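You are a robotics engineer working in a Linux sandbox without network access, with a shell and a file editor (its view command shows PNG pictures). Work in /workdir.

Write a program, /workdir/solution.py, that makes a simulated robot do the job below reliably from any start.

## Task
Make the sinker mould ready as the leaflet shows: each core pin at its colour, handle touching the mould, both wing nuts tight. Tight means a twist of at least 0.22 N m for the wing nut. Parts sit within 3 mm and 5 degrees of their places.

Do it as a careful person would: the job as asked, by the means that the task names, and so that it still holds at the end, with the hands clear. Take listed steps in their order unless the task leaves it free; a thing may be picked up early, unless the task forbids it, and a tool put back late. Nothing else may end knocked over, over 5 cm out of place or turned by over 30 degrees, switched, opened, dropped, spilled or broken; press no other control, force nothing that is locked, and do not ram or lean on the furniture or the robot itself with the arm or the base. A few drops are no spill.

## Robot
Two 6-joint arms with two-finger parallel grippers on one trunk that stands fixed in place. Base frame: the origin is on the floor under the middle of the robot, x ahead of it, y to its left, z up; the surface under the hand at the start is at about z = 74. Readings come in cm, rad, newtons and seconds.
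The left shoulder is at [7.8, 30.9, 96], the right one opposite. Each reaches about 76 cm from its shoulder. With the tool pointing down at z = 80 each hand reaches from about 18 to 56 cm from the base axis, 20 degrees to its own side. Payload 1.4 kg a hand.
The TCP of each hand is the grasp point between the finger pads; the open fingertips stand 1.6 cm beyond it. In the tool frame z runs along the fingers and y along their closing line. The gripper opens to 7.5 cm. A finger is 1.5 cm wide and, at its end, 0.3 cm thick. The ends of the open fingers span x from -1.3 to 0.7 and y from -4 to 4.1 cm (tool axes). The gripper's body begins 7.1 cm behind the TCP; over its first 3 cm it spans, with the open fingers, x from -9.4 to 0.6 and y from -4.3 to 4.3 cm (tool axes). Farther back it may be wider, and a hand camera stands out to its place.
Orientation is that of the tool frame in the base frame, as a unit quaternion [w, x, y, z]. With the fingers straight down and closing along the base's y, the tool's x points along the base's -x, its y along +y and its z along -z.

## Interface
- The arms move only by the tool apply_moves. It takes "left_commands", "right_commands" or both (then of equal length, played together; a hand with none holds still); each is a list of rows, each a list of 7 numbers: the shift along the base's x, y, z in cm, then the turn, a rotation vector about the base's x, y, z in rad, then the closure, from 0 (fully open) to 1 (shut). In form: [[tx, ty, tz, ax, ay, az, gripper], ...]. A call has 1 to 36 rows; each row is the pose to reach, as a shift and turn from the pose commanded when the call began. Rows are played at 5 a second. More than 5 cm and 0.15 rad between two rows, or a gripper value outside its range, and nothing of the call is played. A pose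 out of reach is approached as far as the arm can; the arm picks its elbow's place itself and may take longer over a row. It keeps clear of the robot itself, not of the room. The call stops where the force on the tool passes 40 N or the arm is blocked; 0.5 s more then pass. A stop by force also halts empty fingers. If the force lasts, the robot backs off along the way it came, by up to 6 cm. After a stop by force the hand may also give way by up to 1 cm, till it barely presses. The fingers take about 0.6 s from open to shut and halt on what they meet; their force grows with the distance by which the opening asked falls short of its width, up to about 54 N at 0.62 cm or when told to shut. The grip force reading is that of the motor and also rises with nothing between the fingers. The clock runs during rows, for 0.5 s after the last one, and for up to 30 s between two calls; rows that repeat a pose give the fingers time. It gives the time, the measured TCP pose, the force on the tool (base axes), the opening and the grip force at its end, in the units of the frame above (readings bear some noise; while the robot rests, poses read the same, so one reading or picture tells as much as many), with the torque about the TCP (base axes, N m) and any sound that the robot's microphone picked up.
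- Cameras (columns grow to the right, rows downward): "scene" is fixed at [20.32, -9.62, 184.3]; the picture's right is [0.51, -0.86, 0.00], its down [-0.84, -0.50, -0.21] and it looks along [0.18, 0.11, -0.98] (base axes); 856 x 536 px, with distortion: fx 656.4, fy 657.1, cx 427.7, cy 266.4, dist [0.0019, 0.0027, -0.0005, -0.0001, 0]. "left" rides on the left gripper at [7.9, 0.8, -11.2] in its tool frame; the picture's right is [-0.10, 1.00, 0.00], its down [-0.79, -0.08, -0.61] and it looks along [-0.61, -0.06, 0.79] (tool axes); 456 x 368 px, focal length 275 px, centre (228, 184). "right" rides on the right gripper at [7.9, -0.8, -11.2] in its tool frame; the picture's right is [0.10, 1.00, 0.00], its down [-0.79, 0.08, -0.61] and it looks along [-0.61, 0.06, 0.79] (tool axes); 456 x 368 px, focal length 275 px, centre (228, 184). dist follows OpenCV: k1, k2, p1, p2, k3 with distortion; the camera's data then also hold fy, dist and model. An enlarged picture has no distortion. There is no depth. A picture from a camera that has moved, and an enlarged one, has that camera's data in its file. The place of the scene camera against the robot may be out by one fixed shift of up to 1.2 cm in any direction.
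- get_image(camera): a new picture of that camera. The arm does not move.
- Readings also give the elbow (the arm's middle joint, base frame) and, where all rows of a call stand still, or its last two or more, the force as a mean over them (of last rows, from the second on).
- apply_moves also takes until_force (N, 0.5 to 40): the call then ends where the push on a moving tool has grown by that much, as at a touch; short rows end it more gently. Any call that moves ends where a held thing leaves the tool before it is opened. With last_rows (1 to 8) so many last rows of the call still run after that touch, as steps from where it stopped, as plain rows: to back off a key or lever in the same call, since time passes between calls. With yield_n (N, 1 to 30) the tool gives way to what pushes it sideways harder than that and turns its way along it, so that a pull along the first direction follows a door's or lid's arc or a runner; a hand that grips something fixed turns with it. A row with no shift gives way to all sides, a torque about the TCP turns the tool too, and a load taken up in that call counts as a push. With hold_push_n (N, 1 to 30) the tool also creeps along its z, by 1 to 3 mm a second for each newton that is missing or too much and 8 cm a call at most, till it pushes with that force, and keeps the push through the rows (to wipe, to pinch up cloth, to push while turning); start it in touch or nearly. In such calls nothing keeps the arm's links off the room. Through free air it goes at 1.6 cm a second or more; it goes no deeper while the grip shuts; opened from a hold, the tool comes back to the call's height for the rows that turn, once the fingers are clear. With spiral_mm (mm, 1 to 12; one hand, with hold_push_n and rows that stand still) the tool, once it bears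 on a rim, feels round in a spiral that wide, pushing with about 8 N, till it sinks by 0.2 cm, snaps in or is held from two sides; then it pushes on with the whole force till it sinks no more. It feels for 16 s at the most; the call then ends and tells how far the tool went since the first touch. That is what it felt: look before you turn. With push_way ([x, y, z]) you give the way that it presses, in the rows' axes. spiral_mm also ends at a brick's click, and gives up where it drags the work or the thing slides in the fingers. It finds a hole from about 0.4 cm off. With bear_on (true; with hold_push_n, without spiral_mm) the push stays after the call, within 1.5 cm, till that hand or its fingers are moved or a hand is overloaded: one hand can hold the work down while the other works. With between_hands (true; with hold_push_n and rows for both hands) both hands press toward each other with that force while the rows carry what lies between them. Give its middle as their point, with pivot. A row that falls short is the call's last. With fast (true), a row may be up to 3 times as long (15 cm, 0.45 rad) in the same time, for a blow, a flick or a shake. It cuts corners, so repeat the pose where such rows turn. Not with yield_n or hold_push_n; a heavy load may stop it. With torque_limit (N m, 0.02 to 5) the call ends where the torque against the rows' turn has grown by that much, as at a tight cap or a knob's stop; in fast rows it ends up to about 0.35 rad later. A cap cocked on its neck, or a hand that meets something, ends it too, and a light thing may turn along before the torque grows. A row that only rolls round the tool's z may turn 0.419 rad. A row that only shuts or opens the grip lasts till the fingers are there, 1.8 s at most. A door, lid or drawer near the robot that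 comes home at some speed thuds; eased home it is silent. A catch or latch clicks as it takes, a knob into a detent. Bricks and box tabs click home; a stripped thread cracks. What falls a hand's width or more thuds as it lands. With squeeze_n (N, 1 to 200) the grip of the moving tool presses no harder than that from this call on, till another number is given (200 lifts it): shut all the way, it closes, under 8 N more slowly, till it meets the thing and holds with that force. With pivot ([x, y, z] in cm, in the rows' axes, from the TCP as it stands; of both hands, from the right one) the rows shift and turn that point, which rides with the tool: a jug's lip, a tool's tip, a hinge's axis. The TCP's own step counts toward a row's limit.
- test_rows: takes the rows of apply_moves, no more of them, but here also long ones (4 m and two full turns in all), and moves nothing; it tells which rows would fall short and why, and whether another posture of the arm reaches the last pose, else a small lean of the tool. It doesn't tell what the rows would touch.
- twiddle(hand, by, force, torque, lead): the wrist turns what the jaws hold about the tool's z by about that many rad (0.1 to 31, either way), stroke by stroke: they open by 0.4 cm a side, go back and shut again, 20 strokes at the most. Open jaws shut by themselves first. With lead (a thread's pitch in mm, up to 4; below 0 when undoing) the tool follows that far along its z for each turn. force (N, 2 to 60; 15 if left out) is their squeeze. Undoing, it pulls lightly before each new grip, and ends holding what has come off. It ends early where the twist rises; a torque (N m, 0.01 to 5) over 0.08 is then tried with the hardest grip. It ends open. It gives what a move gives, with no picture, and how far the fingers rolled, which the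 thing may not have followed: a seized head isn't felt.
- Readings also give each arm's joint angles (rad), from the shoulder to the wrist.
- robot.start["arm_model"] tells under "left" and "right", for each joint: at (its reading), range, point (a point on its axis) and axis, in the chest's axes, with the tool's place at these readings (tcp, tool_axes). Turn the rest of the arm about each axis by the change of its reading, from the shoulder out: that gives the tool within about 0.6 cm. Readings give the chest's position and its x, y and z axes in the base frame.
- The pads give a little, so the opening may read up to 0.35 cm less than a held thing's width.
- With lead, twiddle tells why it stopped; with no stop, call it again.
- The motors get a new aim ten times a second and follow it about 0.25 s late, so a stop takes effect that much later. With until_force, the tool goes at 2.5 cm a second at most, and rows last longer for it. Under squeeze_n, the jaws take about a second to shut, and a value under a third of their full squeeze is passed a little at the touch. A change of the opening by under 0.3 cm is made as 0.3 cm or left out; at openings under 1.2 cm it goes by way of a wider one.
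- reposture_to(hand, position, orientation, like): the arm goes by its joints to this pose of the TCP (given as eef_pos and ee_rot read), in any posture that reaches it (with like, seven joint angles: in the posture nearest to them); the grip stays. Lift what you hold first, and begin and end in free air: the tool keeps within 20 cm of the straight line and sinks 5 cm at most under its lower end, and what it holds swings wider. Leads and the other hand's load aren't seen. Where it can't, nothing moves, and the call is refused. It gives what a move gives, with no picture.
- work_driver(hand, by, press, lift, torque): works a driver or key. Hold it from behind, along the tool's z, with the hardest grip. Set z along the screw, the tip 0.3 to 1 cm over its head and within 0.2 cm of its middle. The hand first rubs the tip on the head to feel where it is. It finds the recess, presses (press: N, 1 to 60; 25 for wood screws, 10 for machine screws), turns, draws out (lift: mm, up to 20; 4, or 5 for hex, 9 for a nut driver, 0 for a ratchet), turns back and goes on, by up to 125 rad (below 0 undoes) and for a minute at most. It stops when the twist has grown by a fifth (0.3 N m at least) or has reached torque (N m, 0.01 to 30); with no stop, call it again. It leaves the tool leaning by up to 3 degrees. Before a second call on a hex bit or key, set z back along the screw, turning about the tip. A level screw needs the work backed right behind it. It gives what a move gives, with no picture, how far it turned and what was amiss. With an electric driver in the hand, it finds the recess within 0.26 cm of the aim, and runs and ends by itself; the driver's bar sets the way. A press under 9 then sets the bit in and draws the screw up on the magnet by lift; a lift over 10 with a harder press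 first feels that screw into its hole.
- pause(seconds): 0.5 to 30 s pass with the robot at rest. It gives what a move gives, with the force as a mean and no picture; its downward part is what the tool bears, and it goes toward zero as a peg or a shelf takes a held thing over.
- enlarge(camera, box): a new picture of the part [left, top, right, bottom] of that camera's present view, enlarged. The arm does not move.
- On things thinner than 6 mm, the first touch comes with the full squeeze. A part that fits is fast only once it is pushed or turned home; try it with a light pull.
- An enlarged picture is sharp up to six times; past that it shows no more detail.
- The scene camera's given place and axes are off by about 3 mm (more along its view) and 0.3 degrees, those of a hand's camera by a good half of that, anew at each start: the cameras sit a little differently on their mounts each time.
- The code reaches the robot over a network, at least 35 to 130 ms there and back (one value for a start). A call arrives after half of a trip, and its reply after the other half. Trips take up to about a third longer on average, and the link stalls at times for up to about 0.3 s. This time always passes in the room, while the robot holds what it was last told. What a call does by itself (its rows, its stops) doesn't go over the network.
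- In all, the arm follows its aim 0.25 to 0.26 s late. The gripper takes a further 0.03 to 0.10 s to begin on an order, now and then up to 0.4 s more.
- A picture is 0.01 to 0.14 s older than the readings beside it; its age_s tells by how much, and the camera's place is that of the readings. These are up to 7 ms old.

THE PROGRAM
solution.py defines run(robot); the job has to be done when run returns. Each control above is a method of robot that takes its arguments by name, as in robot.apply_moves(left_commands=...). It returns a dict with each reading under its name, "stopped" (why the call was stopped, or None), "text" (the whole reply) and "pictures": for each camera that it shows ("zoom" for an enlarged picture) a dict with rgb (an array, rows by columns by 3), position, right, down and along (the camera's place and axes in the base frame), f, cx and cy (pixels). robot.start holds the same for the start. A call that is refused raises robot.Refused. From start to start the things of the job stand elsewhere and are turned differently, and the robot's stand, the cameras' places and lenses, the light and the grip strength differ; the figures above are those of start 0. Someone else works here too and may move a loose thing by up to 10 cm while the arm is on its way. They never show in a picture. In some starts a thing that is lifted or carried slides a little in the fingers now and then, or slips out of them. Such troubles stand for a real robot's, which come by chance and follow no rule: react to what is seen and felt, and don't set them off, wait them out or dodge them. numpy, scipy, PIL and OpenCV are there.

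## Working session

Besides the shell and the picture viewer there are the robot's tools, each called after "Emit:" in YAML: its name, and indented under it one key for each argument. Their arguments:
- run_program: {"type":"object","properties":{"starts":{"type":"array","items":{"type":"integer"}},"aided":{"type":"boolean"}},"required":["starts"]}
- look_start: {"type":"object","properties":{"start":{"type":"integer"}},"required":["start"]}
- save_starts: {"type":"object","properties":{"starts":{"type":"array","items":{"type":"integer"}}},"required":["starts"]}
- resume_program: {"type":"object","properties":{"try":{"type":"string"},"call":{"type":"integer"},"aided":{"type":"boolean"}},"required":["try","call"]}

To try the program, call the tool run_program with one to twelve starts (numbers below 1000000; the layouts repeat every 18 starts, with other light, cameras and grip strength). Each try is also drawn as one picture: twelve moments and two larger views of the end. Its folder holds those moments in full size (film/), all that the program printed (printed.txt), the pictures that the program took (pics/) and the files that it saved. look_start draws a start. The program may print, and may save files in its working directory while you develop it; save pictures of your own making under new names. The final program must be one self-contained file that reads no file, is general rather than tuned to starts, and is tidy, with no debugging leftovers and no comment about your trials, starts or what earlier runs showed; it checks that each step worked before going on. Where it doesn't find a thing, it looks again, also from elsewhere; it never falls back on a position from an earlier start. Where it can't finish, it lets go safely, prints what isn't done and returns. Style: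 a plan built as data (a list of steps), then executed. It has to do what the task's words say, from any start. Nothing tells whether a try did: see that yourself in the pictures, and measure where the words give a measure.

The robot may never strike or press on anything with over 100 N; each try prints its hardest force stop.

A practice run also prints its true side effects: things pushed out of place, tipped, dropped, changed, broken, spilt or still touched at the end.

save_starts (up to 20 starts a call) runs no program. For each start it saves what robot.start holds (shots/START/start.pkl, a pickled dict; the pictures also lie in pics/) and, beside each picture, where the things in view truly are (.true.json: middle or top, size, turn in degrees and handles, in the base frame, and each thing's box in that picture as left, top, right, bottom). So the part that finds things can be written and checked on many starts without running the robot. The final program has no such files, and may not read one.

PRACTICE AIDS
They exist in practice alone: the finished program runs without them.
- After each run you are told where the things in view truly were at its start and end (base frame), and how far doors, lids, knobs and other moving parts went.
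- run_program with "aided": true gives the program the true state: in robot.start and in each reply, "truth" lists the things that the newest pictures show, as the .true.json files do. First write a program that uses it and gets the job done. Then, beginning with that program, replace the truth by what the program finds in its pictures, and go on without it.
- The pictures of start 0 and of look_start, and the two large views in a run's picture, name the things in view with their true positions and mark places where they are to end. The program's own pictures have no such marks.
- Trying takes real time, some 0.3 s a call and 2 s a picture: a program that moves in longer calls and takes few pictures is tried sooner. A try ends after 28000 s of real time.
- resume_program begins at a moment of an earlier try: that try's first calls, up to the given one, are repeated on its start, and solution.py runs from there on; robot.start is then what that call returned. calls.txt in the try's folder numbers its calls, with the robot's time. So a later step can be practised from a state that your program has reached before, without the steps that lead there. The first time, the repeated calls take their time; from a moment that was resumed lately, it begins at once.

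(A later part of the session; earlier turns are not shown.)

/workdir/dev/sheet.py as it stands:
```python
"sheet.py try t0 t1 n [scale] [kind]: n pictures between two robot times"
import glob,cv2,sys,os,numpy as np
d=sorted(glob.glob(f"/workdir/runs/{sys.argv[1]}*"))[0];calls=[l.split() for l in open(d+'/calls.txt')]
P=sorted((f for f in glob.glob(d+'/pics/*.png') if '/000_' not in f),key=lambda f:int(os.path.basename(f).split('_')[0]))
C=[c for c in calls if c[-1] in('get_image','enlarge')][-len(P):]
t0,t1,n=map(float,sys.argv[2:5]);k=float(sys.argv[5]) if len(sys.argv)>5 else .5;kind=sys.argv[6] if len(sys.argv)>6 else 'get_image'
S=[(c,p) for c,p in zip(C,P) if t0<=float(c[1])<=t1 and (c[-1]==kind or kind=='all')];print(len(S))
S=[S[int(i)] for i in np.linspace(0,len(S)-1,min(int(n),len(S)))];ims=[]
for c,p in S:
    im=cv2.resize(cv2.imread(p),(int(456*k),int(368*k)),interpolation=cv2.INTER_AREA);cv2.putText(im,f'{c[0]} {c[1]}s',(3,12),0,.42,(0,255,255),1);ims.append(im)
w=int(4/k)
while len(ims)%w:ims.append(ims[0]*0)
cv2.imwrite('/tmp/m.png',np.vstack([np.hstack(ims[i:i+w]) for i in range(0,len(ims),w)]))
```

Emit:
run_program:
  starts: [651,652,653,654,655,656,659,664,665,668,678,715]

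```text
start 651: the program ran to its end; ended at 1894 s after 1435 calls; force stops 0; side effects: none; picture: runs/080_start651/film.png
truly, at the start (base frame, cm): sinker mould middle [44.0, -5.6, 77.1], turned -92.0 degrees; blue core pin middle [47.9, 30.2, 76.8], turned -95.0 degrees; red core pin middle [48.3, 33.8, 76.8], turned -95.0 degrees; yellow core pin middle [48.6, 37.4, 76.8], turned -95.0 degrees; red core pin middle [46.9, 19.5, 76.8], turned -95.0 degrees; blue core pin middle [47.6, 26.6, 76.8], turned -95.0 degrees; yellow core pin middle [47.3, 23.0, 76.8], turned -95.0 degrees; brass dowel middle [56.6, 31.6, 76.6], turned 85.0 degrees; brass dowel middle [60.7, 5.6, 75.4], turned 153.0 degrees; mould top middle [58.2, -38.5, 76.9], turned -99.0 degrees; thick washer middle [50.9, -27.2, 76.1], turned 81.0 degrees; thick washer middle [50.1, -32.1, 76.1], turned 81.0 degrees; wing nut middle [36.3, -36.3, 75.0], turned -153.0 degrees; wing nut middle [45.7, -51.4, 75.3], turned 81.0 degrees; clamp board middle [53.7, -37.8, 75.2], turned -99.0 degrees; pin board middle [49.1, 28.3, 75.5], turned -95.0 degrees
truly, at the end (base frame, cm): sinker mould middle [44.0, -5.7, 77.1], turned -92.0 degrees; blue core pin middle [45.3, 1.7, 77.0], turned -92.0 degrees; red core pin middle [44.9, -7.2, 77.0], turned -92.0 degrees; yellow core pin middle [44.6, -13.2, 77.0], turned -92.0 degrees; red core pin middle [45.1, -1.2, 77.0], turned -93.0 degrees; blue core pin middle [44.8, -10.2, 77.0], turned -92.0 degrees; yellow core pin middle [45.0, -4.2, 77.0], turned -92.0 degrees; brass dowel middle [47.3, -15.6, 76.8], turned 121.0 degrees; mould top middle [46.2, -5.8, 77.7], turned -92.0 degrees; thick washer middle [45.0,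 -17.1, 78.6], turned 58.0 degrees; thick washer middle [46.0, 5.7, 78.6], turned 118.0 degrees; wing nut middle [45.1, -17.1, 79.8], turned 179.0 degrees; wing nut middle [46.0, 5.7, 79.8], turned -172.0 degrees; clamp board middle [53.7, -37.7, 75.2], turned -99.0 degrees; pin board middle [49.0, 28.3, 75.5], turned -95.0 degrees
The mould is ready.

start 652: the program ran to its end; ended at 1825 s after 1377 calls; force stops 0; side effects: none; picture: runs/080_start652/film.png
truly, at the start (base frame, cm): sinker mould middle [44.4, -5.5, 77.1], turned -99.0 degrees; blue core pin middle [46.9, 25.6, 76.8], turned -87.0 degrees; red core pin middle [46.7, 29.2, 76.8], turned -87.0 degrees; yellow core pin middle [46.5, 32.8, 76.8], turned -87.0 degrees; red core pin middle [47.5, 14.8, 76.8], turned -87.0 degrees; blue core pin middle [47.1, 22.0, 76.8], turned -87.0 degrees; yellow core pin middle [47.3, 18.4, 76.8], turned -87.0 degrees; brass dowel middle [55.3, 28.3, 76.6], turned 93.0 degrees; brass dowel middle [40.8, 12.1, 76.6], turned -24.0 degrees; mould top middle [57.9, -39.8, 76.9], turned -93.0 degrees; thick washer middle [49.5, -29.2, 76.1], turned 87.0 degrees; thick washer middle [49.2, -34.2, 76.1], turned 87.0 degrees; wing nut middle [39.5, -38.7, 75.0], turned 76.0 degrees; wing nut middle [50.1, -49.3, 76.2], turned 41.0 degrees; pin board middle [48.3, 23.9, 75.5], turned -87.0 degrees; clamp board middle [53.4, -39.5, 75.2], turned -93.0 degrees
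truly, at the end (base frame, cm): sinker mould middle [44.4, -5.5, 77.1], turned -99.0 degrees; blue core pin middle [44.6, -10.1, 77.0], turned -99.0 degrees; red core pin middle [45.0, -7.1, 77.0], turned -99.0 degrees; yellow core pin middle [44.2, -13.0, 77.0], turned -99.0 degrees; red core pin middle [45.9, -1.2, 77.0], turned -99.0 degrees; blue core pin middle [46.4, 1.9, 77.0], turned -99.0 degrees; yellow core pin middle [45.5, -4.1, 77.0], turned -99.0 degrees; brass dowel middle [46.6, -15.7, 76.8], turned -26.0 degrees; mould top middle [46.5, -5.8, 77.7], turned -99.0 degrees; thick washer middle [47.5, 5.5, 78.6], turned 112.0 degrees; thick washer middle [44.1, -17.0, 78.6], turned 101.0 degrees; wing nut middle [44.2, -17.0, 79.8], turned 171.0 degrees; wing nut middle [47.6, 5.6, 79.8], turned 6.0 degrees; clamp board middle [53.4, -39.5, 75.2], turned -93.0 degrees; pin board middle [48.3, 23.9, 75.5], turned -87.0 degrees
left nut on its stud: the nut is not where it was
The mould is ready.

start 653: the program ran to its end; ended at 2032 s after 1473 calls; force stops 0; side effects: none; picture: runs/080_start653/film.png
truly, at the start (base frame, cm): sinker mould middle [46.5, -5.7, 77.1], turned -93.0 degrees; blue core pin middle [45.8, 29.0, 76.8], turned -88.0 degrees; red core pin middle [45.7, 32.6, 76.8], turned -88.0 degrees; yellow core pin middle [45.6, 36.2, 76.8], turned -88.0 degrees; red core pin middle [46.2, 18.2, 76.8], turned -88.0 degrees; blue core pin middle [45.9, 25.4, 76.8], turned -88.0 degrees; yellow core pin middle [46.1, 21.8, 76.8], turned -88.0 degrees; brass dowel middle [54.2, 31.5, 76.6], turned 92.0 degrees; brass dowel middle [38.2, 35.5, 76.6], turned -79.0 degrees; mould top middle [54.7, -35.9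, 76.9], turned -90.0 degrees; thick washer middle [45.8, -25.9, 76.1], turned 90.0 degrees; thick washer middle [45.8, -30.9, 76.1], turned 90.0 degrees; wing nut middle [39.8, -38.6, 75.0], turned 47.0 degrees; wing nut middle [37.4, -47.9, 75.0], turned -33.0 degrees; pin board middle [47.2, 27.2, 75.5], turned -88.0 degrees; clamp board middle [50.2, -35.9, 75.2], turned -90.0 degrees
truly, at the end (base frame, cm): sinker mould middle [44.5, -5.5, 77.1], turned -92.0 degrees; blue core pin middle [45.3, -10.0, 77.0], turned -92.0 degrees; red core pin middle [45.4, -7.0, 77.0], turned -92.0 degrees; yellow core pin middle [45.2, -13.0, 77.0], turned -92.0 degrees; red core pin middle [45.6, -1.0, 77.0], turned -92.0 degrees; blue core pin middle [45.7, 2.0, 77.0], turned -92.0 degrees; yellow core pin middle [45.5, -4.0, 77.0], turned -92.0 degrees; brass dowel middle [48.6, 4.2, 76.8], turned 99.0 degrees; brass dowel middle [47.9, -15.4, 76.8], turned -126.0 degrees; mould top middle [46.7, -5.5, 77.7], turned -92.0 degrees; thick washer middle [45.6, -17.0, 78.6], turned 73.0 degrees; thick washer middle [46.4, 5.8, 78.6], turned 134.0 degrees; wing nut middle [45.6, -16.9, 79.8], turned 6.0 degrees; clamp board middle [50.2, -35.9, 75.2], turned -90.0 degrees; pin board middle [47.2, 27.2, 75.5], turned -88.0 degrees
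The mould is ready.

start 654: the program ran to its end; ended at 2181 s after 1632 calls; force stops 0; side effects: none; picture: runs/080_start654/film.png
truly, at the start (base frame, cm): sinker mould middle [52.8, 0.0, 77.1], turned -89.0 degrees; blue core pin middle [55.4, 32.2, 76.8], turned -86.0 degrees; red core pin middle [55.1, 35.8, 76.8], turned -86.0 degrees; yellow core pin middle [54.9, 39.4, 76.8], turned -86.0 degrees; red core pin middle [56.0, 21.4, 76.8], turned -86.0 degrees; blue core pin middle [55.6, 28.6, 76.8], turned -86.0 degrees; yellow core pin middle [55.8, 25.0, 76.8], turned -86.0 degrees; brass dowel middle [63.7, 34.9, 76.6], turned 94.0 degrees; brass dowel middle [45.0, 42.7, 75.4], turned 4.0 degrees; mould top middle [59.7, -32.2, 76.9], turned -82.0 degrees; thick washer middle [49.4, -23.5, 76.1], turned 98.0 degrees; thick washer middle [50.1, -28.5, 76.1], turned 98.0 degrees; wing nut middle [44.8, -33.5, 75.0], turned 52.0 degrees; wing nut middle [53.9, -38.4, 76.2], turned 130.0 degrees; clamp board middle [55.2, -32.8, 75.2], turned -82.0 degrees; pin board middle [56.8, 30.5, 75.5], turned -86.0 degrees
truly, at the end (base frame, cm): sinker mould middle [50.6, 0.2, 77.1], turned -90.0 degrees; blue core pin middle [51.5, -4.3, 77.0], turned -90.0 degrees; red core pin middle [51.5, -1.3, 77.0], turned -90.0 degrees; yellow core pin middle [51.5, -7.3, 77.0], turned -90.0 degrees; red core pin middle [51.5, 4.6, 77.0], turned -90.0 degrees; blue core pin middle [51.5, 7.7, 77.0], turned -90.0 degrees; yellow core pin middle [51.5, 1.7, 77.0], turned -90.0 degrees; brass dowel middle [54.4, -9.6, 76.8], turned 34.0 degrees; mould top middle [52.8, 0.2, 77.7], turned -90.0 degrees; thick washer middle [52.1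, 11.6, 78.6], turned 133.0 degrees; thick washer middle [52.1, -11.2, 78.6], turned 134.0 degrees; wing nut middle [52.2, -11.2, 79.8], turned 9.0 degrees; wing nut middle [52.1, 11.6, 79.8], turned -165.0 degrees; clamp board middle [55.2, -32.6, 75.2], turned -83.0 degrees; pin board middle [56.8, 30.4, 75.5], turned -87.0 degrees
The mould is ready.

start 655: the program ran to its end; ended at 2134 s after 1575 calls; force stops 0; side effects: none; picture: runs/080_start655/film.png
truly, at the start (base frame, cm): sinker mould middle [49.8, -0.6, 77.1], turned -83.0 degrees; blue core pin middle [57.3, 35.3, 76.8], turned -94.0 degrees; red core pin middle [57.5, 38.9, 76.8], turned -94.0 degrees; yellow core pin middle [57.8, 42.5, 76.8], turned -94.0 degrees; red core pin middle [56.6, 24.6, 76.8], turned -94.0 degrees; blue core pin middle [57.1, 31.7, 76.8], turned -94.0 degrees; yellow core pin middle [56.8, 28.2, 76.8], turned -94.0 degrees; brass dowel middle [65.9, 36.9, 76.6], turned 86.0 degrees; brass dowel middle [62.4, 45.1, 76.6], turned -152.0 degrees; mould top middle [61.6, -33.3, 76.9], turned -86.0 degrees; thick washer middle [51.9, -23.9, 76.1], turned 94.0 degrees; thick washer middle [52.3, -28.9, 76.1], turned 94.0 degrees; wing nut middle [42.9, -33.9, 75.0], turned -44.0 degrees; wing nut middle [51.7, -41.3, 76.2], turned 143.0 degrees; clamp board middle [57.1, -33.6, 75.2], turned -86.0 degrees; pin board middle [58.5, 33.4, 75.5], turned -94.0 degrees
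truly, at the end (base frame, cm): sinker mould middle [48.3, -1.2, 77.1], turned -79.0 degrees; blue core pin middle [47.7, 6.3, 77.0], turned -79.0 degrees; red core pin middle [48.3, 3.3, 77.0], turned -79.0 degrees; yellow core pin middle [50.6, -8.5, 77.0], turned -79.0 degrees; red core pin middle [49.4, -2.6, 77.0], turned -79.0 degrees; blue core pin middle [50.0, -5.5, 77.0], turned -79.0 degrees; yellow core pin middle [48.9, 0.4, 77.0], turned -79.0 degrees; brass dowel middle [53.8, -10.2, 76.8], turned 44.0 degrees; mould top middle [50.4, -0.9, 77.7], turned -79.0 degrees; thick washer middle [47.5, 10.2, 78.6], turned 145.0 degrees; thick washer middle [51.9, -12.2, 78.6], turned 115.0 degrees; wing nut middle [51.9, -12.2, 79.8], turned 40.0 degrees; wing nut middle [47.6, 10.2, 79.8], turned -159.0 degrees; clamp board middle [57.1, -33.6, 75.2], turned -86.0 degrees; pin board middle [58.5, 33.4, 75.5], turned -94.0 degrees
right nut on its stud: the nut is not where it was
The mould is ready.

start 656: the program ran to its end; ended at 2509 s after 1773 calls; force stops 0; side effects: none; picture: runs/080_start656/film.png
truly, at the start (base frame, cm): sinker mould middle [54.5, 4.5, 77.1], turned -93.0 degrees; blue core pin middle [53.5, 39.1, 76.8], turned -88.0 degrees; red core pin middle [53.4, 42.7, 76.8], turned -88.0 degrees; yellow core pin middle [53.3, 46.3, 76.8], turned -88.0 degrees; red core pin middle [53.8, 28.3, 76.8], turned -88.0 degrees; blue core pin middle [53.6, 35.5, 76.8], turned -88.0 degrees; yellow core pin middle [53.7, 31.9, 76.8], turned -88.0 degrees; brass dowel middle [61.9, 41.6, 76.6], turned 92.0 degrees; brass dowel middle [64.6, 9.2, 75.4], turned -52.0 degrees; mould top middle [56.1, -27.7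, 76.9], turned -65.0 degrees; thick washer middle [43.7, -22.5, 76.1], turned 115.0 degrees; thick washer middle [45.9, -27.0, 76.1], turned 115.0 degrees; wing nut middle [47.5, -32.9, 76.2], turned -54.0 degrees; wing nut middle [52.3, -47.3, 74.8], turned -170.0 degrees; clamp board middle [52.1, -29.6, 75.2], turned -65.0 degrees; pin board middle [54.9, 37.4, 75.5], turned -88.0 degrees
truly, at the end (base frame, cm): sinker mould middle [52.9, 4.4, 77.1], turned -92.0 degrees; blue core pin middle [54.1, 11.8, 77.0], turned -92.0 degrees; red core pin middle [53.7, 2.8, 77.0], turned -92.0 degrees; yellow core pin middle [53.5, -3.2, 77.0], turned -92.0 degrees; red core pin middle [54.0, 8.8, 77.0], turned -92.0 degrees; blue core pin middle [53.6, -0.2, 77.0], turned -92.0 degrees; yellow core pin middle [53.9, 5.8, 77.0], turned -92.0 degrees; brass dowel middle [56.2, -5.5, 76.8], turned -70.0 degrees; mould top middle [55.0, 4.3, 77.7], turned -92.0 degrees; thick washer middle [54.9, 15.6, 78.6], turned 161.0 degrees; thick washer middle [53.9, -7.1, 78.6], turned 179.0 degrees; wing nut middle [54.9, 15.7, 79.8], turned 22.0 degrees; wing nut middle [54.0, -7.1, 79.8], turned -53.0 degrees; pin board middle [54.8, 37.4, 75.5], turned -88.0 degrees; clamp board middle [52.1, -29.6, 75.2], turned -65.0 degrees
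right nut on its stud: the nut does not lie as it should
The mould is ready.

start 659: the program ran to its end; ended at 2175 s after 1609 calls; force stops 0; side effects: none; picture: runs/080_start659/film.png
truly, at the start (base frame, cm): sinker mould middle [50.6, -4.8, 77.1], turned -85.0 degrees; blue core pin middle [51.8, 26.6, 76.8], turned -86.0 degrees; red core pin middle [51.5, 30.2, 76.8], turned -86.0 degrees; yellow core pin middle [51.3, 33.8, 76.8], turned -86.0 degrees; red core pin middle [52.6, 15.8, 76.8], turned -86.0 degrees; blue core pin middle [52.1, 23.0, 76.8], turned -86.0 degrees; yellow core pin middle [52.3, 19.4, 76.8], turned -86.0 degrees; brass dowel middle [60.1, 29.4, 76.6], turned 94.0 degrees; brass dowel middle [38.6, 21.6, 75.4], turned -25.0 degrees; mould top middle [52.7, -35.7, 76.9], turned -71.0 degrees; thick washer middle [40.9, -29.1, 76.1], turned 109.0 degrees; thick washer middle [42.5, -33.8, 76.1], turned 109.0 degrees; wing nut middle [38.9, -42.8, 75.0], turned 29.0 degrees; wing nut middle [45.4, -48.0, 76.2], turned -47.0 degrees; clamp board middle [48.4, -37.1, 75.2], turned -71.0 degrees; pin board middle [53.2, 24.9, 75.5], turned -86.0 degrees
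truly, at the end (base frame, cm): sinker mould middle [48.2, -4.7, 77.1], turned -86.0 degrees; blue core pin middle [49.5, -9.1, 77.0], turned -86.0 degrees; red core pin middle [49.2, -6.1, 77.0], turned -86.0 degrees; yellow core pin middle [49.7, -12.1, 77.0], turned -86.0 degrees; red core pin middle [48.8, -0.2, 77.0], turned -86.0 degrees; blue core pin middle [48.6, 2.8, 77.0], turned -86.0 degrees; yellow core pin middle [49.0, -3.2, 77.0], turned -86.0 degrees; brass dowel middle [52.6, -14.2, 76.8], turned 54.0 degrees; brass dowel middle [51.2, 5.3, 76.8], turned -57.0 degrees; mould top middle [50.3, -4.6, 77.7], turned -86.0 degrees; thick washer middle [48.9, 6.7, 78.6], turned 152.0 degrees; thick washer middle [50.6, -15.9, 78.6], turned 157.0 degrees; wing nut middle [50.6, -16.0, 79.8], turned 1.0 degrees; wing nut middle [48.9, 6.8, 79.8], turned 12.0 degrees; clamp board middle [48.0, -37.8, 75.2], turned -72.0 degrees; pin board middle [53.2, 24.9, 75.5], turned -86.0 degrees
The mould is ready.

start 664: the program ran to its end; ended at 2242 s after 1640 calls; force stops 0; side effects: none; picture: runs/080_start664/film.png
truly, at the start (base frame, cm): sinker mould middle [44.6, 1.4, 77.1], turned -93.0 degrees; blue core pin middle [46.7, 33.2, 76.8], turned -97.0 degrees; red core pin middle [47.1, 36.8, 76.8], turned -97.0 degrees; yellow core pin middle [47.5, 40.4, 76.8], turned -97.0 degrees; red core pin middle [45.4, 22.5, 76.8], turned -97.0 degrees; blue core pin middle [46.2, 29.6, 76.8], turned -97.0 degrees; yellow core pin middle [45.8, 26.1, 76.8], turned -97.0 degrees; brass dowel middle [55.4, 34.4, 76.6], turned 83.0 degrees; brass dowel middle [57.0, -2.6, 75.4], turned 12.0 degrees; mould top middle [55.1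, -34.9, 76.9], turned -109.0 degrees; thick washer middle [49.9, -22.5, 76.1], turned 71.0 degrees; thick washer middle [48.2, -27.2, 76.1], turned 71.0 degrees; wing nut middle [40.6, -29.1, 74.8], turned -104.0 degrees; wing nut middle [38.5, -37.2, 74.8], turned 87.0 degrees; pin board middle [47.7, 31.3, 75.5], turned -97.0 degrees; clamp board middle [50.9, -33.4, 75.2], turned -109.0 degrees
truly, at the end (base frame, cm): sinker mould middle [44.6, 1.3, 77.1], turned -93.0 degrees; blue core pin middle [45.3, -3.2, 77.0], turned -93.0 degrees; red core pin middle [45.5, -0.2, 77.0], turned -93.0 degrees; yellow core pin middle [45.2, -6.2, 77.0], turned -93.0 degrees; red core pin middle [45.8, 5.8, 77.0], turned -93.0 degrees; blue core pin middle [45.9, 8.8, 77.0], turned -93.0 degrees; yellow core pin middle [45.6, 2.8, 77.0], turned -93.0 degrees; brass dowel middle [47.8, -8.6, 76.8], turned 40.0 degrees; mould top middle [46.8, 1.3, 77.7], turned -93.0 degrees; thick washer middle [46.7, 12.6, 78.6], turned 102.0 degrees; thick washer middle [45.5, -10.2, 78.6], turned 26.0 degrees; wing nut middle [45.6, -10.1, 79.8], turned -52.0 degrees; wing nut middle [46.7, 12.7, 79.8], turned 121.0 degrees; pin board middle [47.7, 31.3, 75.5], turned -97.0 degrees; clamp board middle [50.9, -33.4, 75.2], turned -109.0 degrees
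The mould is ready.

start 665: the program ran to its end; ended at 1835 s after 1371 calls; force stops 0; side effects: none; picture: runs/080_start665/film.png
truly, at the start (base frame, cm): sinker mould middle [45.5, 6.0, 77.1], turned -92.0 degrees; blue core pin middle [49.9, 39.7, 76.8], turned -83.0 degrees; red core pin middle [49.5, 43.3, 76.8], turned -83.0 degrees; yellow core pin middle [49.1, 46.9, 76.8], turned -83.0 degrees; red core pin middle [51.3, 29.0, 76.8], turned -83.0 degrees; blue core pin middle [50.4, 36.2, 76.8], turned -83.0 degrees; yellow core pin middle [50.8, 32.6, 76.8], turned -83.0 degrees; brass dowel middle [58.1, 43.0, 76.6], turned 97.0 degrees; brass dowel middle [67.7, 31.2, 75.4], turned -142.0 degrees; mould top middle [53.6, -27.3, 76.9], turned -95.0 degrees; thick washer middle [45.4, -16.6, 76.1], turned 85.0 degrees; thick washer middle [45.0, -21.6, 76.1], turned 85.0 degrees; wing nut middle [39.1, -26.8, 75.0], turned 50.0 degrees; wing nut middle [38.1, -39.8, 74.9], turned -66.0 degrees; clamp board middle [49.1, -27.0, 75.2], turned -95.0 degrees; pin board middle [51.5, 38.1, 75.5], turned -83.0 degrees
truly, at the end (base frame, cm): sinker mould middle [45.5, 6.0, 77.1], turned -92.0 degrees; blue core pin middle [46.5, 13.6, 77.0], turned -92.0 degrees; red core pin middle [46.3, 4.5, 77.0], turned -92.0 degrees; yellow core pin middle [46.4, 7.6, 77.0], turned -92.0 degrees; red core pin middle [46.5, 10.5, 77.0], turned -92.0 degrees; blue core pin middle [46.2, 1.5, 77.0], turned -92.0 degrees; yellow core pin middle [46.1, -1.5, 77.0], turned -92.0 degrees; brass dowel middle [49.4, 15.7, 76.8], turned 99.0 degrees; brass dowel middle [48.9, -3.9, 76.8], turned 167.0 degrees; mould top middle [47.5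, 6.0, 77.7], turned -92.0 degrees; thick washer middle [47.2, 17.4, 78.6], turned 117.0 degrees; thick washer middle [46.6, -5.5, 78.6], turned 89.0 degrees; wing nut middle [47.3, 17.4, 79.8], turned 37.0 degrees; wing nut middle [46.6, -5.4, 79.8], turned -155.0 degrees; pin board middle [51.5, 38.1, 75.5], turned -83.0 degrees; clamp board middle [49.1, -27.0, 75.2], turned -94.0 degrees
The mould is ready.

start 668: the program ran to its end; ended at 2111 s after 1594 calls; force stops 0; side effects: none; picture: runs/080_start668/film.png
truly, at the start (base frame, cm): sinker mould middle [49.4, -6.0, 77.1], turned -94.0 degrees; blue core pin middle [50.8, 29.3, 76.8], turned -89.0 degrees; red core pin middle [50.7, 32.9, 76.8], turned -89.0 degrees; yellow core pin middle [50.7, 36.5, 76.8], turned -89.0 degrees; red core pin middle [51.0, 18.5, 76.8], turned -89.0 degrees; blue core pin middle [50.9, 25.7, 76.8], turned -89.0 degrees; yellow core pin middle [51.0, 22.1, 76.8], turned -89.0 degrees; brass dowel middle [59.3, 31.6, 76.6], turned 91.0 degrees; brass dowel middle [37.8, 8.3, 75.4], turned -82.0 degrees; mould top middle [53.6, -36.1, 76.9], turned -79.0 degrees; thick washer middle [42.8, -28.0, 76.1], turned 101.0 degrees; thick washer middle [43.8, -32.9, 76.1], turned 101.0 degrees; wing nut middle [45.1, -39.8, 76.2], turned -79.0 degrees; wing nut middle [41.7, -49.1, 75.3], turned 164.0 degrees; clamp board middle [49.2, -37.0, 75.2], turned -79.0 degrees; pin board middle [52.1, 27.5, 75.5], turned -89.0 degrees
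truly, at the end (base frame, cm): sinker mould middle [47.3, -5.8, 77.1], turned -94.0 degrees; blue core pin middle [48.7, 1.6, 77.0], turned -94.0 degrees; red core pin middle [48.1, -7.4, 77.0], turned -94.0 degrees; yellow core pin middle [47.7, -13.4, 77.0], turned -94.0 degrees; red core pin middle [48.5, -1.4, 77.0], turned -93.0 degrees; blue core pin middle [47.9, -10.4, 77.0], turned -94.0 degrees; yellow core pin middle [48.3, -4.4, 77.0], turned -94.0 degrees; brass dowel middle [50.4, -15.9, 76.8], turned 49.0 degrees; brass dowel middle [51.6, 3.7, 76.8], turned -39.0 degrees; mould top middle [49.5, -6.0, 77.7], turned -94.0 degrees; thick washer middle [49.5, 5.4, 78.6], turned 145.0 degrees; thick washer middle [48.1, -17.4, 78.6], turned 160.0 degrees; wing nut middle [49.5, 5.5, 79.8], turned 6.0 degrees; wing nut middle [48.1, -17.3, 79.8], turned 175.0 degrees; clamp board middle [49.1, -37.0, 75.2], turned -79.0 degrees; pin board middle [52.1, 27.5, 75.5], turned -89.0 degrees
right nut on its stud: the nut is not where it was
right nut tight: the nut is not on its stud
The mould is ready.

start 678: the program ran to its end; ended at 2169 s after 1624 calls; force stops 0; side effects: none; picture: runs/080_start678/film.png
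truly, at the start (base frame, cm): sinker mould middle [55.6, -0.4, 77.1], turned -90.0 degrees; blue core pin middle [55.9, 33.2, 76.8], turned -86.0 degrees; red core pin middle [55.7, 36.8, 76.8], turned -86.0 degrees; yellow core pin middle [55.4, 40.4, 76.8], turned -86.0 degrees; red core pin middle [56.7, 22.4, 76.8], turned -86.0 degrees; blue core pin middle [56.2, 29.6, 76.8], turned -86.0 degrees; yellow core pin middle [56.4, 26.0, 76.8], turned -86.0 degrees; brass dowel middle [64.3, 36.0, 76.6], turned 94.0 degrees; brass dowel middle [65.5, -5.5, 75.4], turned 73.0 degrees; mould top middle [60.1, -34.1, 76.9], turned -86.0 degrees; thick washer middle [50.4, -24.8, 76.1], turned 94.0 degrees; thick washer middle [50.8, -29.8, 76.1], turned 94.0 degrees; wing nut middle [46.0, -36.3, 75.3], turned 19.0 degrees; wing nut middle [51.9, -39.6, 76.2], turned 70.0 degrees; clamp board middle [55.6, -34.4, 75.2], turned -86.0 degrees; pin board middle [57.3, 31.5, 75.5], turned -86.0 degrees
truly, at the end (base frame, cm): sinker mould middle [54.9, -0.9, 77.1], turned -83.0 degrees; blue core pin middle [54.8, 6.7, 77.0], turned -83.0 degrees; red core pin middle [55.2, 3.7, 77.0], turned -83.0 degrees; yellow core pin middle [55.5, 0.7, 77.0], turned -83.0 degrees; red core pin middle [55.9, -2.3, 77.0], turned -83.0 degrees; blue core pin middle [56.3, -5.3, 77.0], turned -83.0 degrees; yellow core pin middle [56.6, -8.2, 77.0], turned -83.0 degrees; brass dowel middle [57.3, 9.3, 76.8], turned 41.0 degrees; mould top middle [56.9, -0.7, 77.7], turned -83.0 degrees; thick washer middle [54.9, 10.6, 78.6], turned 140.0 degrees; thick washer middle [57.8, -12.0, 78.6], turned 157.0 degrees; wing nut middle [57.8, -12.0, 79.8], turned 81.0 degrees; wing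 nut middle [55.0, 10.6, 79.8], turned 35.0 degrees; clamp board middle [55.8, -34.4, 75.2], turned -86.0 degrees; pin board middle [57.3, 31.5, 75.5], turned -86.0 degrees
The mould is ready.

start 715: the program ran to its end; ended at 2561 s after 1816 calls; force stops 0; side effects: none; picture: runs/080_start715/film.png
truly, at the start (base frame, cm): sinker mould middle [61.6, -11.3, 77.1], turned -88.0 degrees; blue core pin middle [59.8, 21.9, 76.8], turned -89.0 degrees; red core pin middle [59.7, 25.5, 76.8], turned -89.0 degrees; yellow core pin middle [59.6, 29.1, 76.8], turned -89.0 degrees; red core pin middle [60.0, 11.1, 76.8], turned -89.0 degrees; blue core pin middle [59.8, 18.3, 76.8], turned -89.0 degrees; yellow core pin middle [59.9, 14.7, 76.8], turned -89.0 degrees; brass dowel middle [68.2, 24.3, 76.6], turned 91.0 degrees; brass dowel middle [47.3, 14.0, 75.4], turned -101.0 degrees; mould top middle [65.7, -42.8, 76.9], turned -91.0 degrees; thick washer middle [56.9, -32.6, 76.1], turned 89.0 degrees; thick washer middle [56.8, -37.6, 76.1], turned 89.0 degrees; wing nut middle [48.8, -41.7, 75.0], turned -166.0 degrees; wing nut middle [52.8, -55.3, 76.2], turned -88.0 degrees; pin board middle [61.1, 20.1, 75.5], turned -89.0 degrees
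truly, at the end (base frame, cm): sinker mould middle [59.9, -10.8, 77.1], turned -88.0 degrees; blue core pin middle [61.0, -15.3, 77.0], turned -88.0 degrees; red core pin middle [60.6, -6.3, 77.0], turned -88.0 degrees; yellow core pin middle [60.7, -9.3, 77.0], turned -88.0 degrees; red core pin middle [60.9, -12.3, 77.0], turned -88.0 degrees; blue core pin middle [60.5, -3.3, 77.0], turned -88.0 degrees; yellow core pin middle [61.1, -18.3, 77.0], turned -88.0 degrees; brass dowel middle [64.0, -20.5, 76.8], turned -9.0 degrees; brass dowel middle [63.2, -0.9, 76.8], turned -144.0 degrees; mould top middle [62.0, -10.8, 77.7], turned -88.0 degrees; thick washer middle [60.9, 0.6, 78.6], turned 123.0 degrees; thick washer middle [61.8, -22.1, 78.6], turned 93.0 degrees; wing nut middle [60.9, 0.6, 79.8], turned -178.0 degrees; wing nut middle [61.8, -22.1, 79.8], turned -42.0 degrees; clamp board middle [59.7, -41.7, 75.2], turned -90.0 degrees
The mould is ready.
```

```bash
cd /workdir/dev; cat fin.py; python fin.py 080 651 715; cp /tmp/m.png /tmp/fin.png; cmp ../solution.py cand_080.py && cp cand_080.py good_080.py
```

```text
"fin.py run first last : the mould, rectified, in the last wide hand pictures of each try"
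import glob,sys,os,json,cv2,numpy as np
rows=[]
for n in range(int(sys.argv[2]),int(sys.argv[3])+1):
    d=f'/workdir/runs/{sys.argv[1]}_start{n}'
    P=sorted((f for f in glob.glob(d+'/pics/*.png') if 'zoom' not in f),key=lambda f:int(os.path.basename(f).split('_')[0]))
    def score(f):
        im=cv2.imread(f).astype(int);b,g,r=im[...,0],im[...,1],im[...,2]
        return min((b-r>50).sum(),((r-g>70)&(r-b>70)).sum(),((g-b>70)&(r-b>90)).sum())
    f=max(P[-8:],key=score);im=cv2.imread(f)
    cv2.putText(im,f'{n} {os.path.basename(f)}',(3,15),0,.5,(0,255,255),1);rows.append(im)
while len(rows)%4:rows.append(rows[0]*0)
cv2.imwrite('/tmp/m.png',np.vstack([np.hstack(rows[i:i+4]) for i in range(0,len(rows),4)]))
Traceback (most recent call last):
  File "/workdir/dev/fin.py", line 10, in <module>
    f=max(P[-8:],key=score);im=cv2.imread(f)
ValueError: max() iterable argument is empty
```

View /tmp/fin.png

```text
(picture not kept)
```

View /workdir/runs/080_start653/film.png

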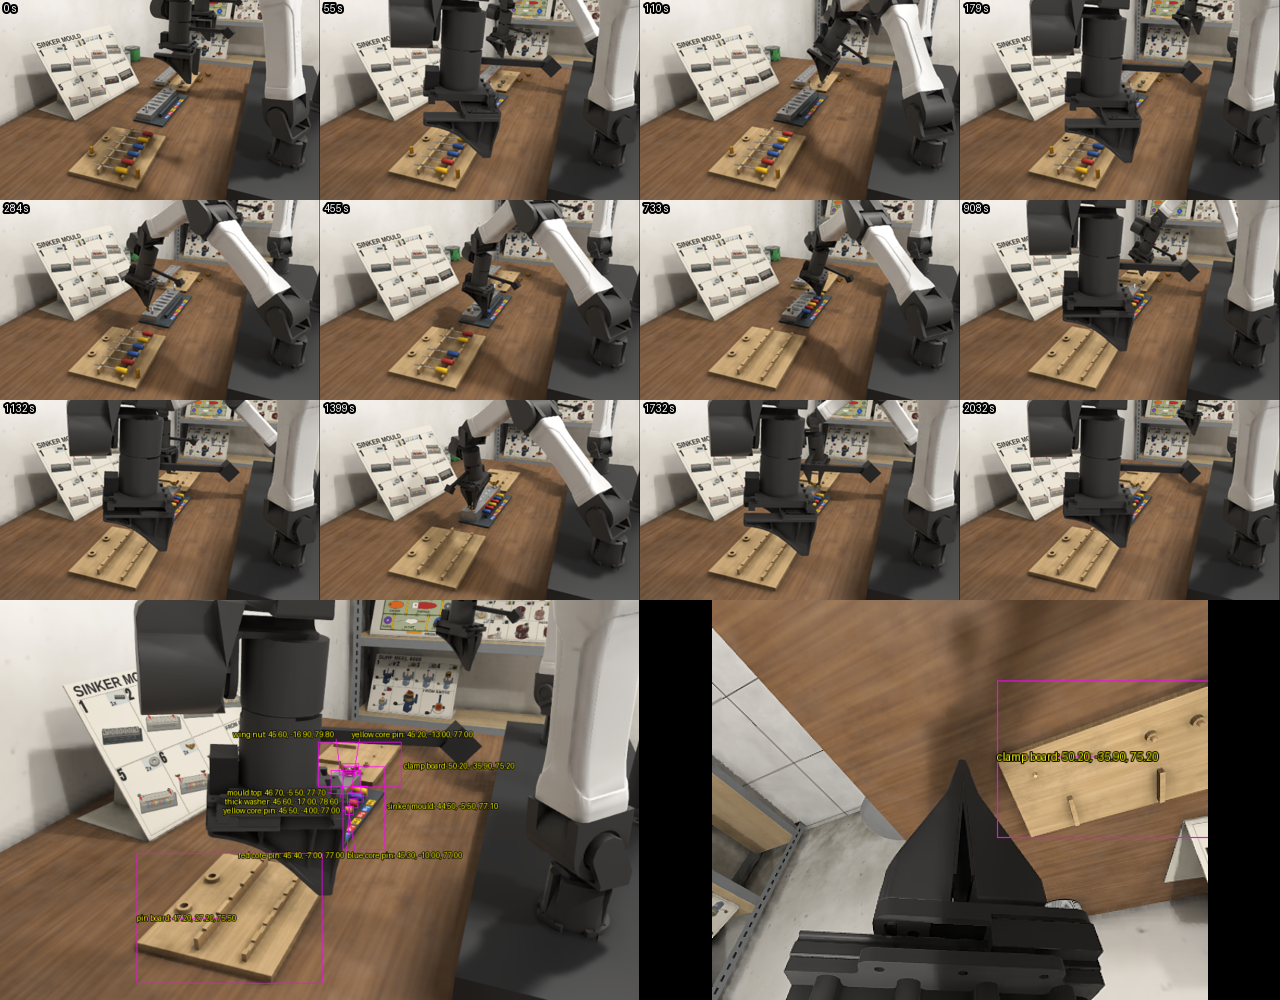

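```bash
cd /workdir/dev; sed -i "s|^    d=f'/workdir/runs/{sys.argv\[1\]}_start{n}'|&\n    if not os.path.isdir(d):continue|" fin.py; python fin.py 080 651 715 && cp /tmp/m.png /tmp/fin.png; tail -1 ../runs/080_start653/calls.txt; python sheet.py 080_start653 1985 2032 16 1.0 all && cp /tmp/m.png /tmp/653.png
```

```text
1473 2032.4 s apply_moves
33
```

View /tmp/fin.png

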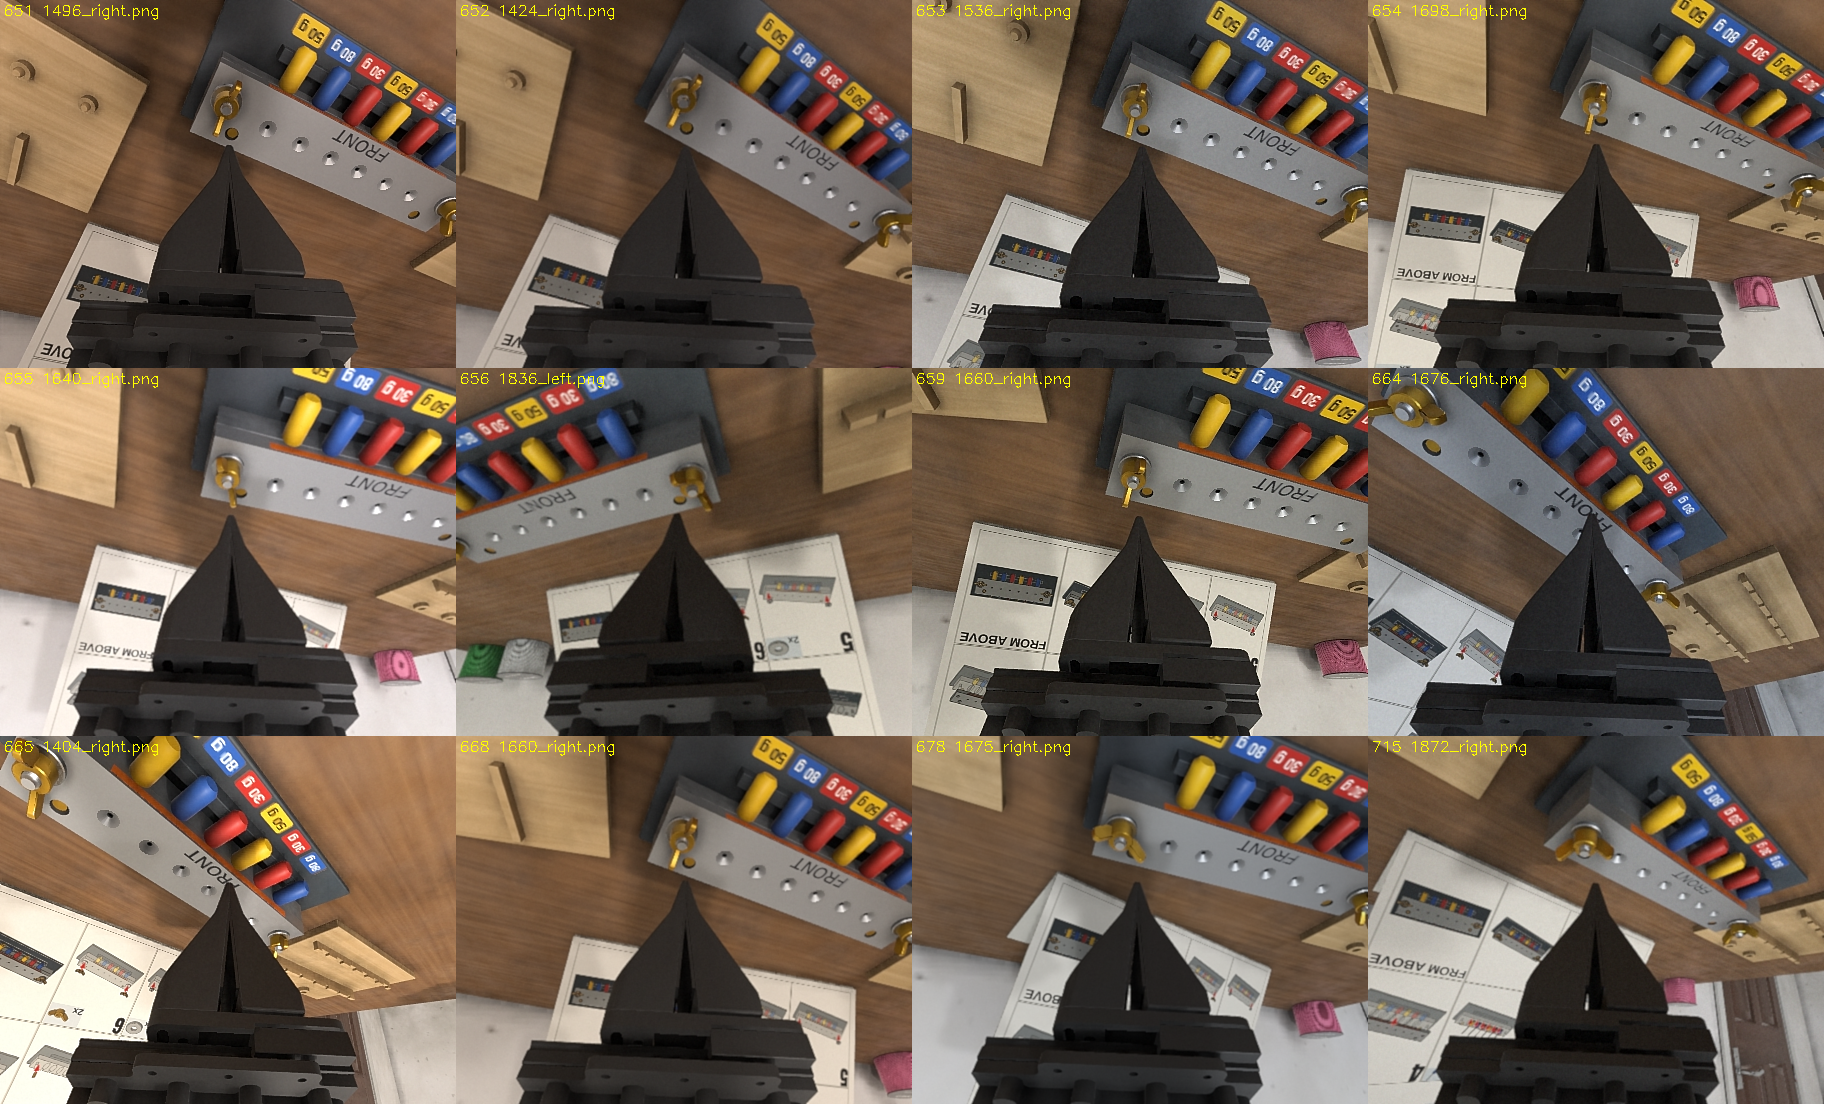

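View /tmp/653.png

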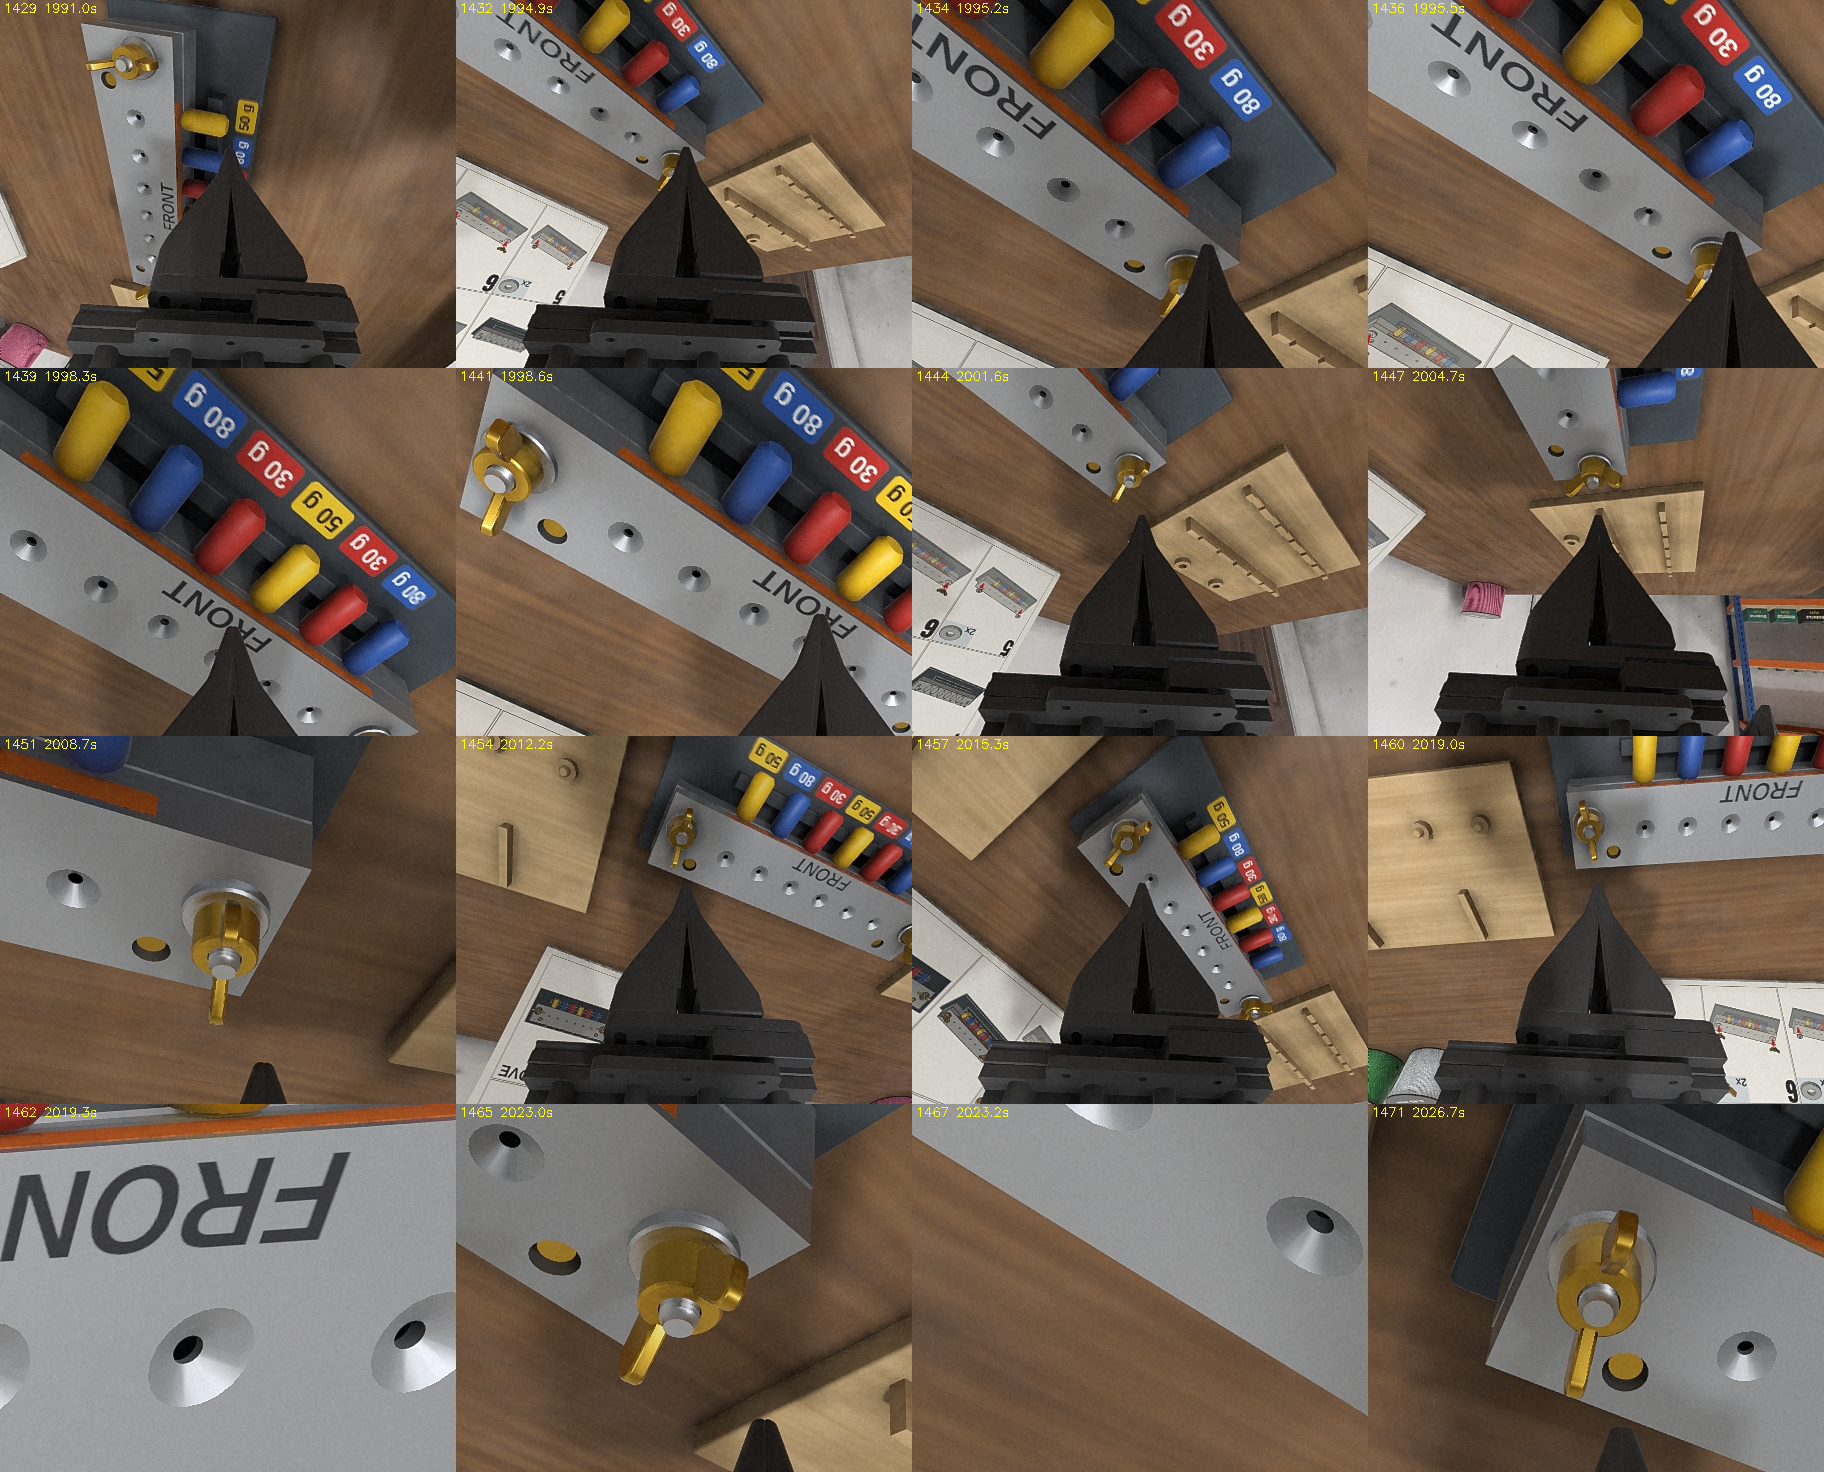

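```bash
cd /workdir/dev; grep -n "the nut is not on its stud" -B14 -A6 p*.py | cut -c1-180; python sheet.py 080_start668 1150 1900 64 0.5 enlarge && cp /tmp/m.png /tmp/668.png;  python sheet.py 080_start656 1250 1750 64 0.5 enlarge && cp /tmp/m.png /tmp/656.png
```

```text
p92_nuts.py-50-        return True
p92_nuts.py-51-
p92_nuts.py-52-    def take_hold(self, wrench, nut, enough):
p92_nuts.py-53-        """Grips the nut, and gives the angle through which it can be turned from there."""
p92_nuts.py-54-        arm, lift = wrench.arm, 0.0
p92_nuts.py-55-        for _ in range(6):
p92_nuts.py-56-            wings = yaw_of(nut.T)
p92_nuts.py-57-            stroke = wrench.best(wings, enough)
p92_nuts.py-58-            tips = stroke.quarters % 2
p92_nuts.py-59-            width, heading = TIPS if tips else HUB, wings + stroke.quarters * math.pi / 2
p92_nuts.py-60-            arm.closure = 1 - (width + 2.7) / JAWS
p92_nuts.py-61-            self.travel(arm, shifted(nut_grip(nut.T[:3, 3], heading, stroke.lean, tips), 2.2 * EZ))
p92_nuts.py-62-            self.look(arm, (nut.middle(), 9))
p92_nuts.py-63-            if not self.read_nut(arm, nut):
p92_nuts.py:64:                raise Trouble('the nut is not on its stud')
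p92_nuts.py-65-            if abs(wrap(yaw_of(nut.T) - wings, math.pi)) > rad(6 if tips else 22):
p92_nuts.py-66-                continue
p92_nuts.py-67-            target = nut_grip(nut.T[:3, 3] + lift * EZ, heading, stroke.lean, tips)
p92_nuts.py-68-            arm.line_to(shifted(target, 0.1 * EZ), 0.6)
p92_nuts.py-69-            arm.settle(target, (0, 0, 1), 0.16, 0.14, 3)
p92_nuts.py-70-            arm.grip(0)
86
65
```

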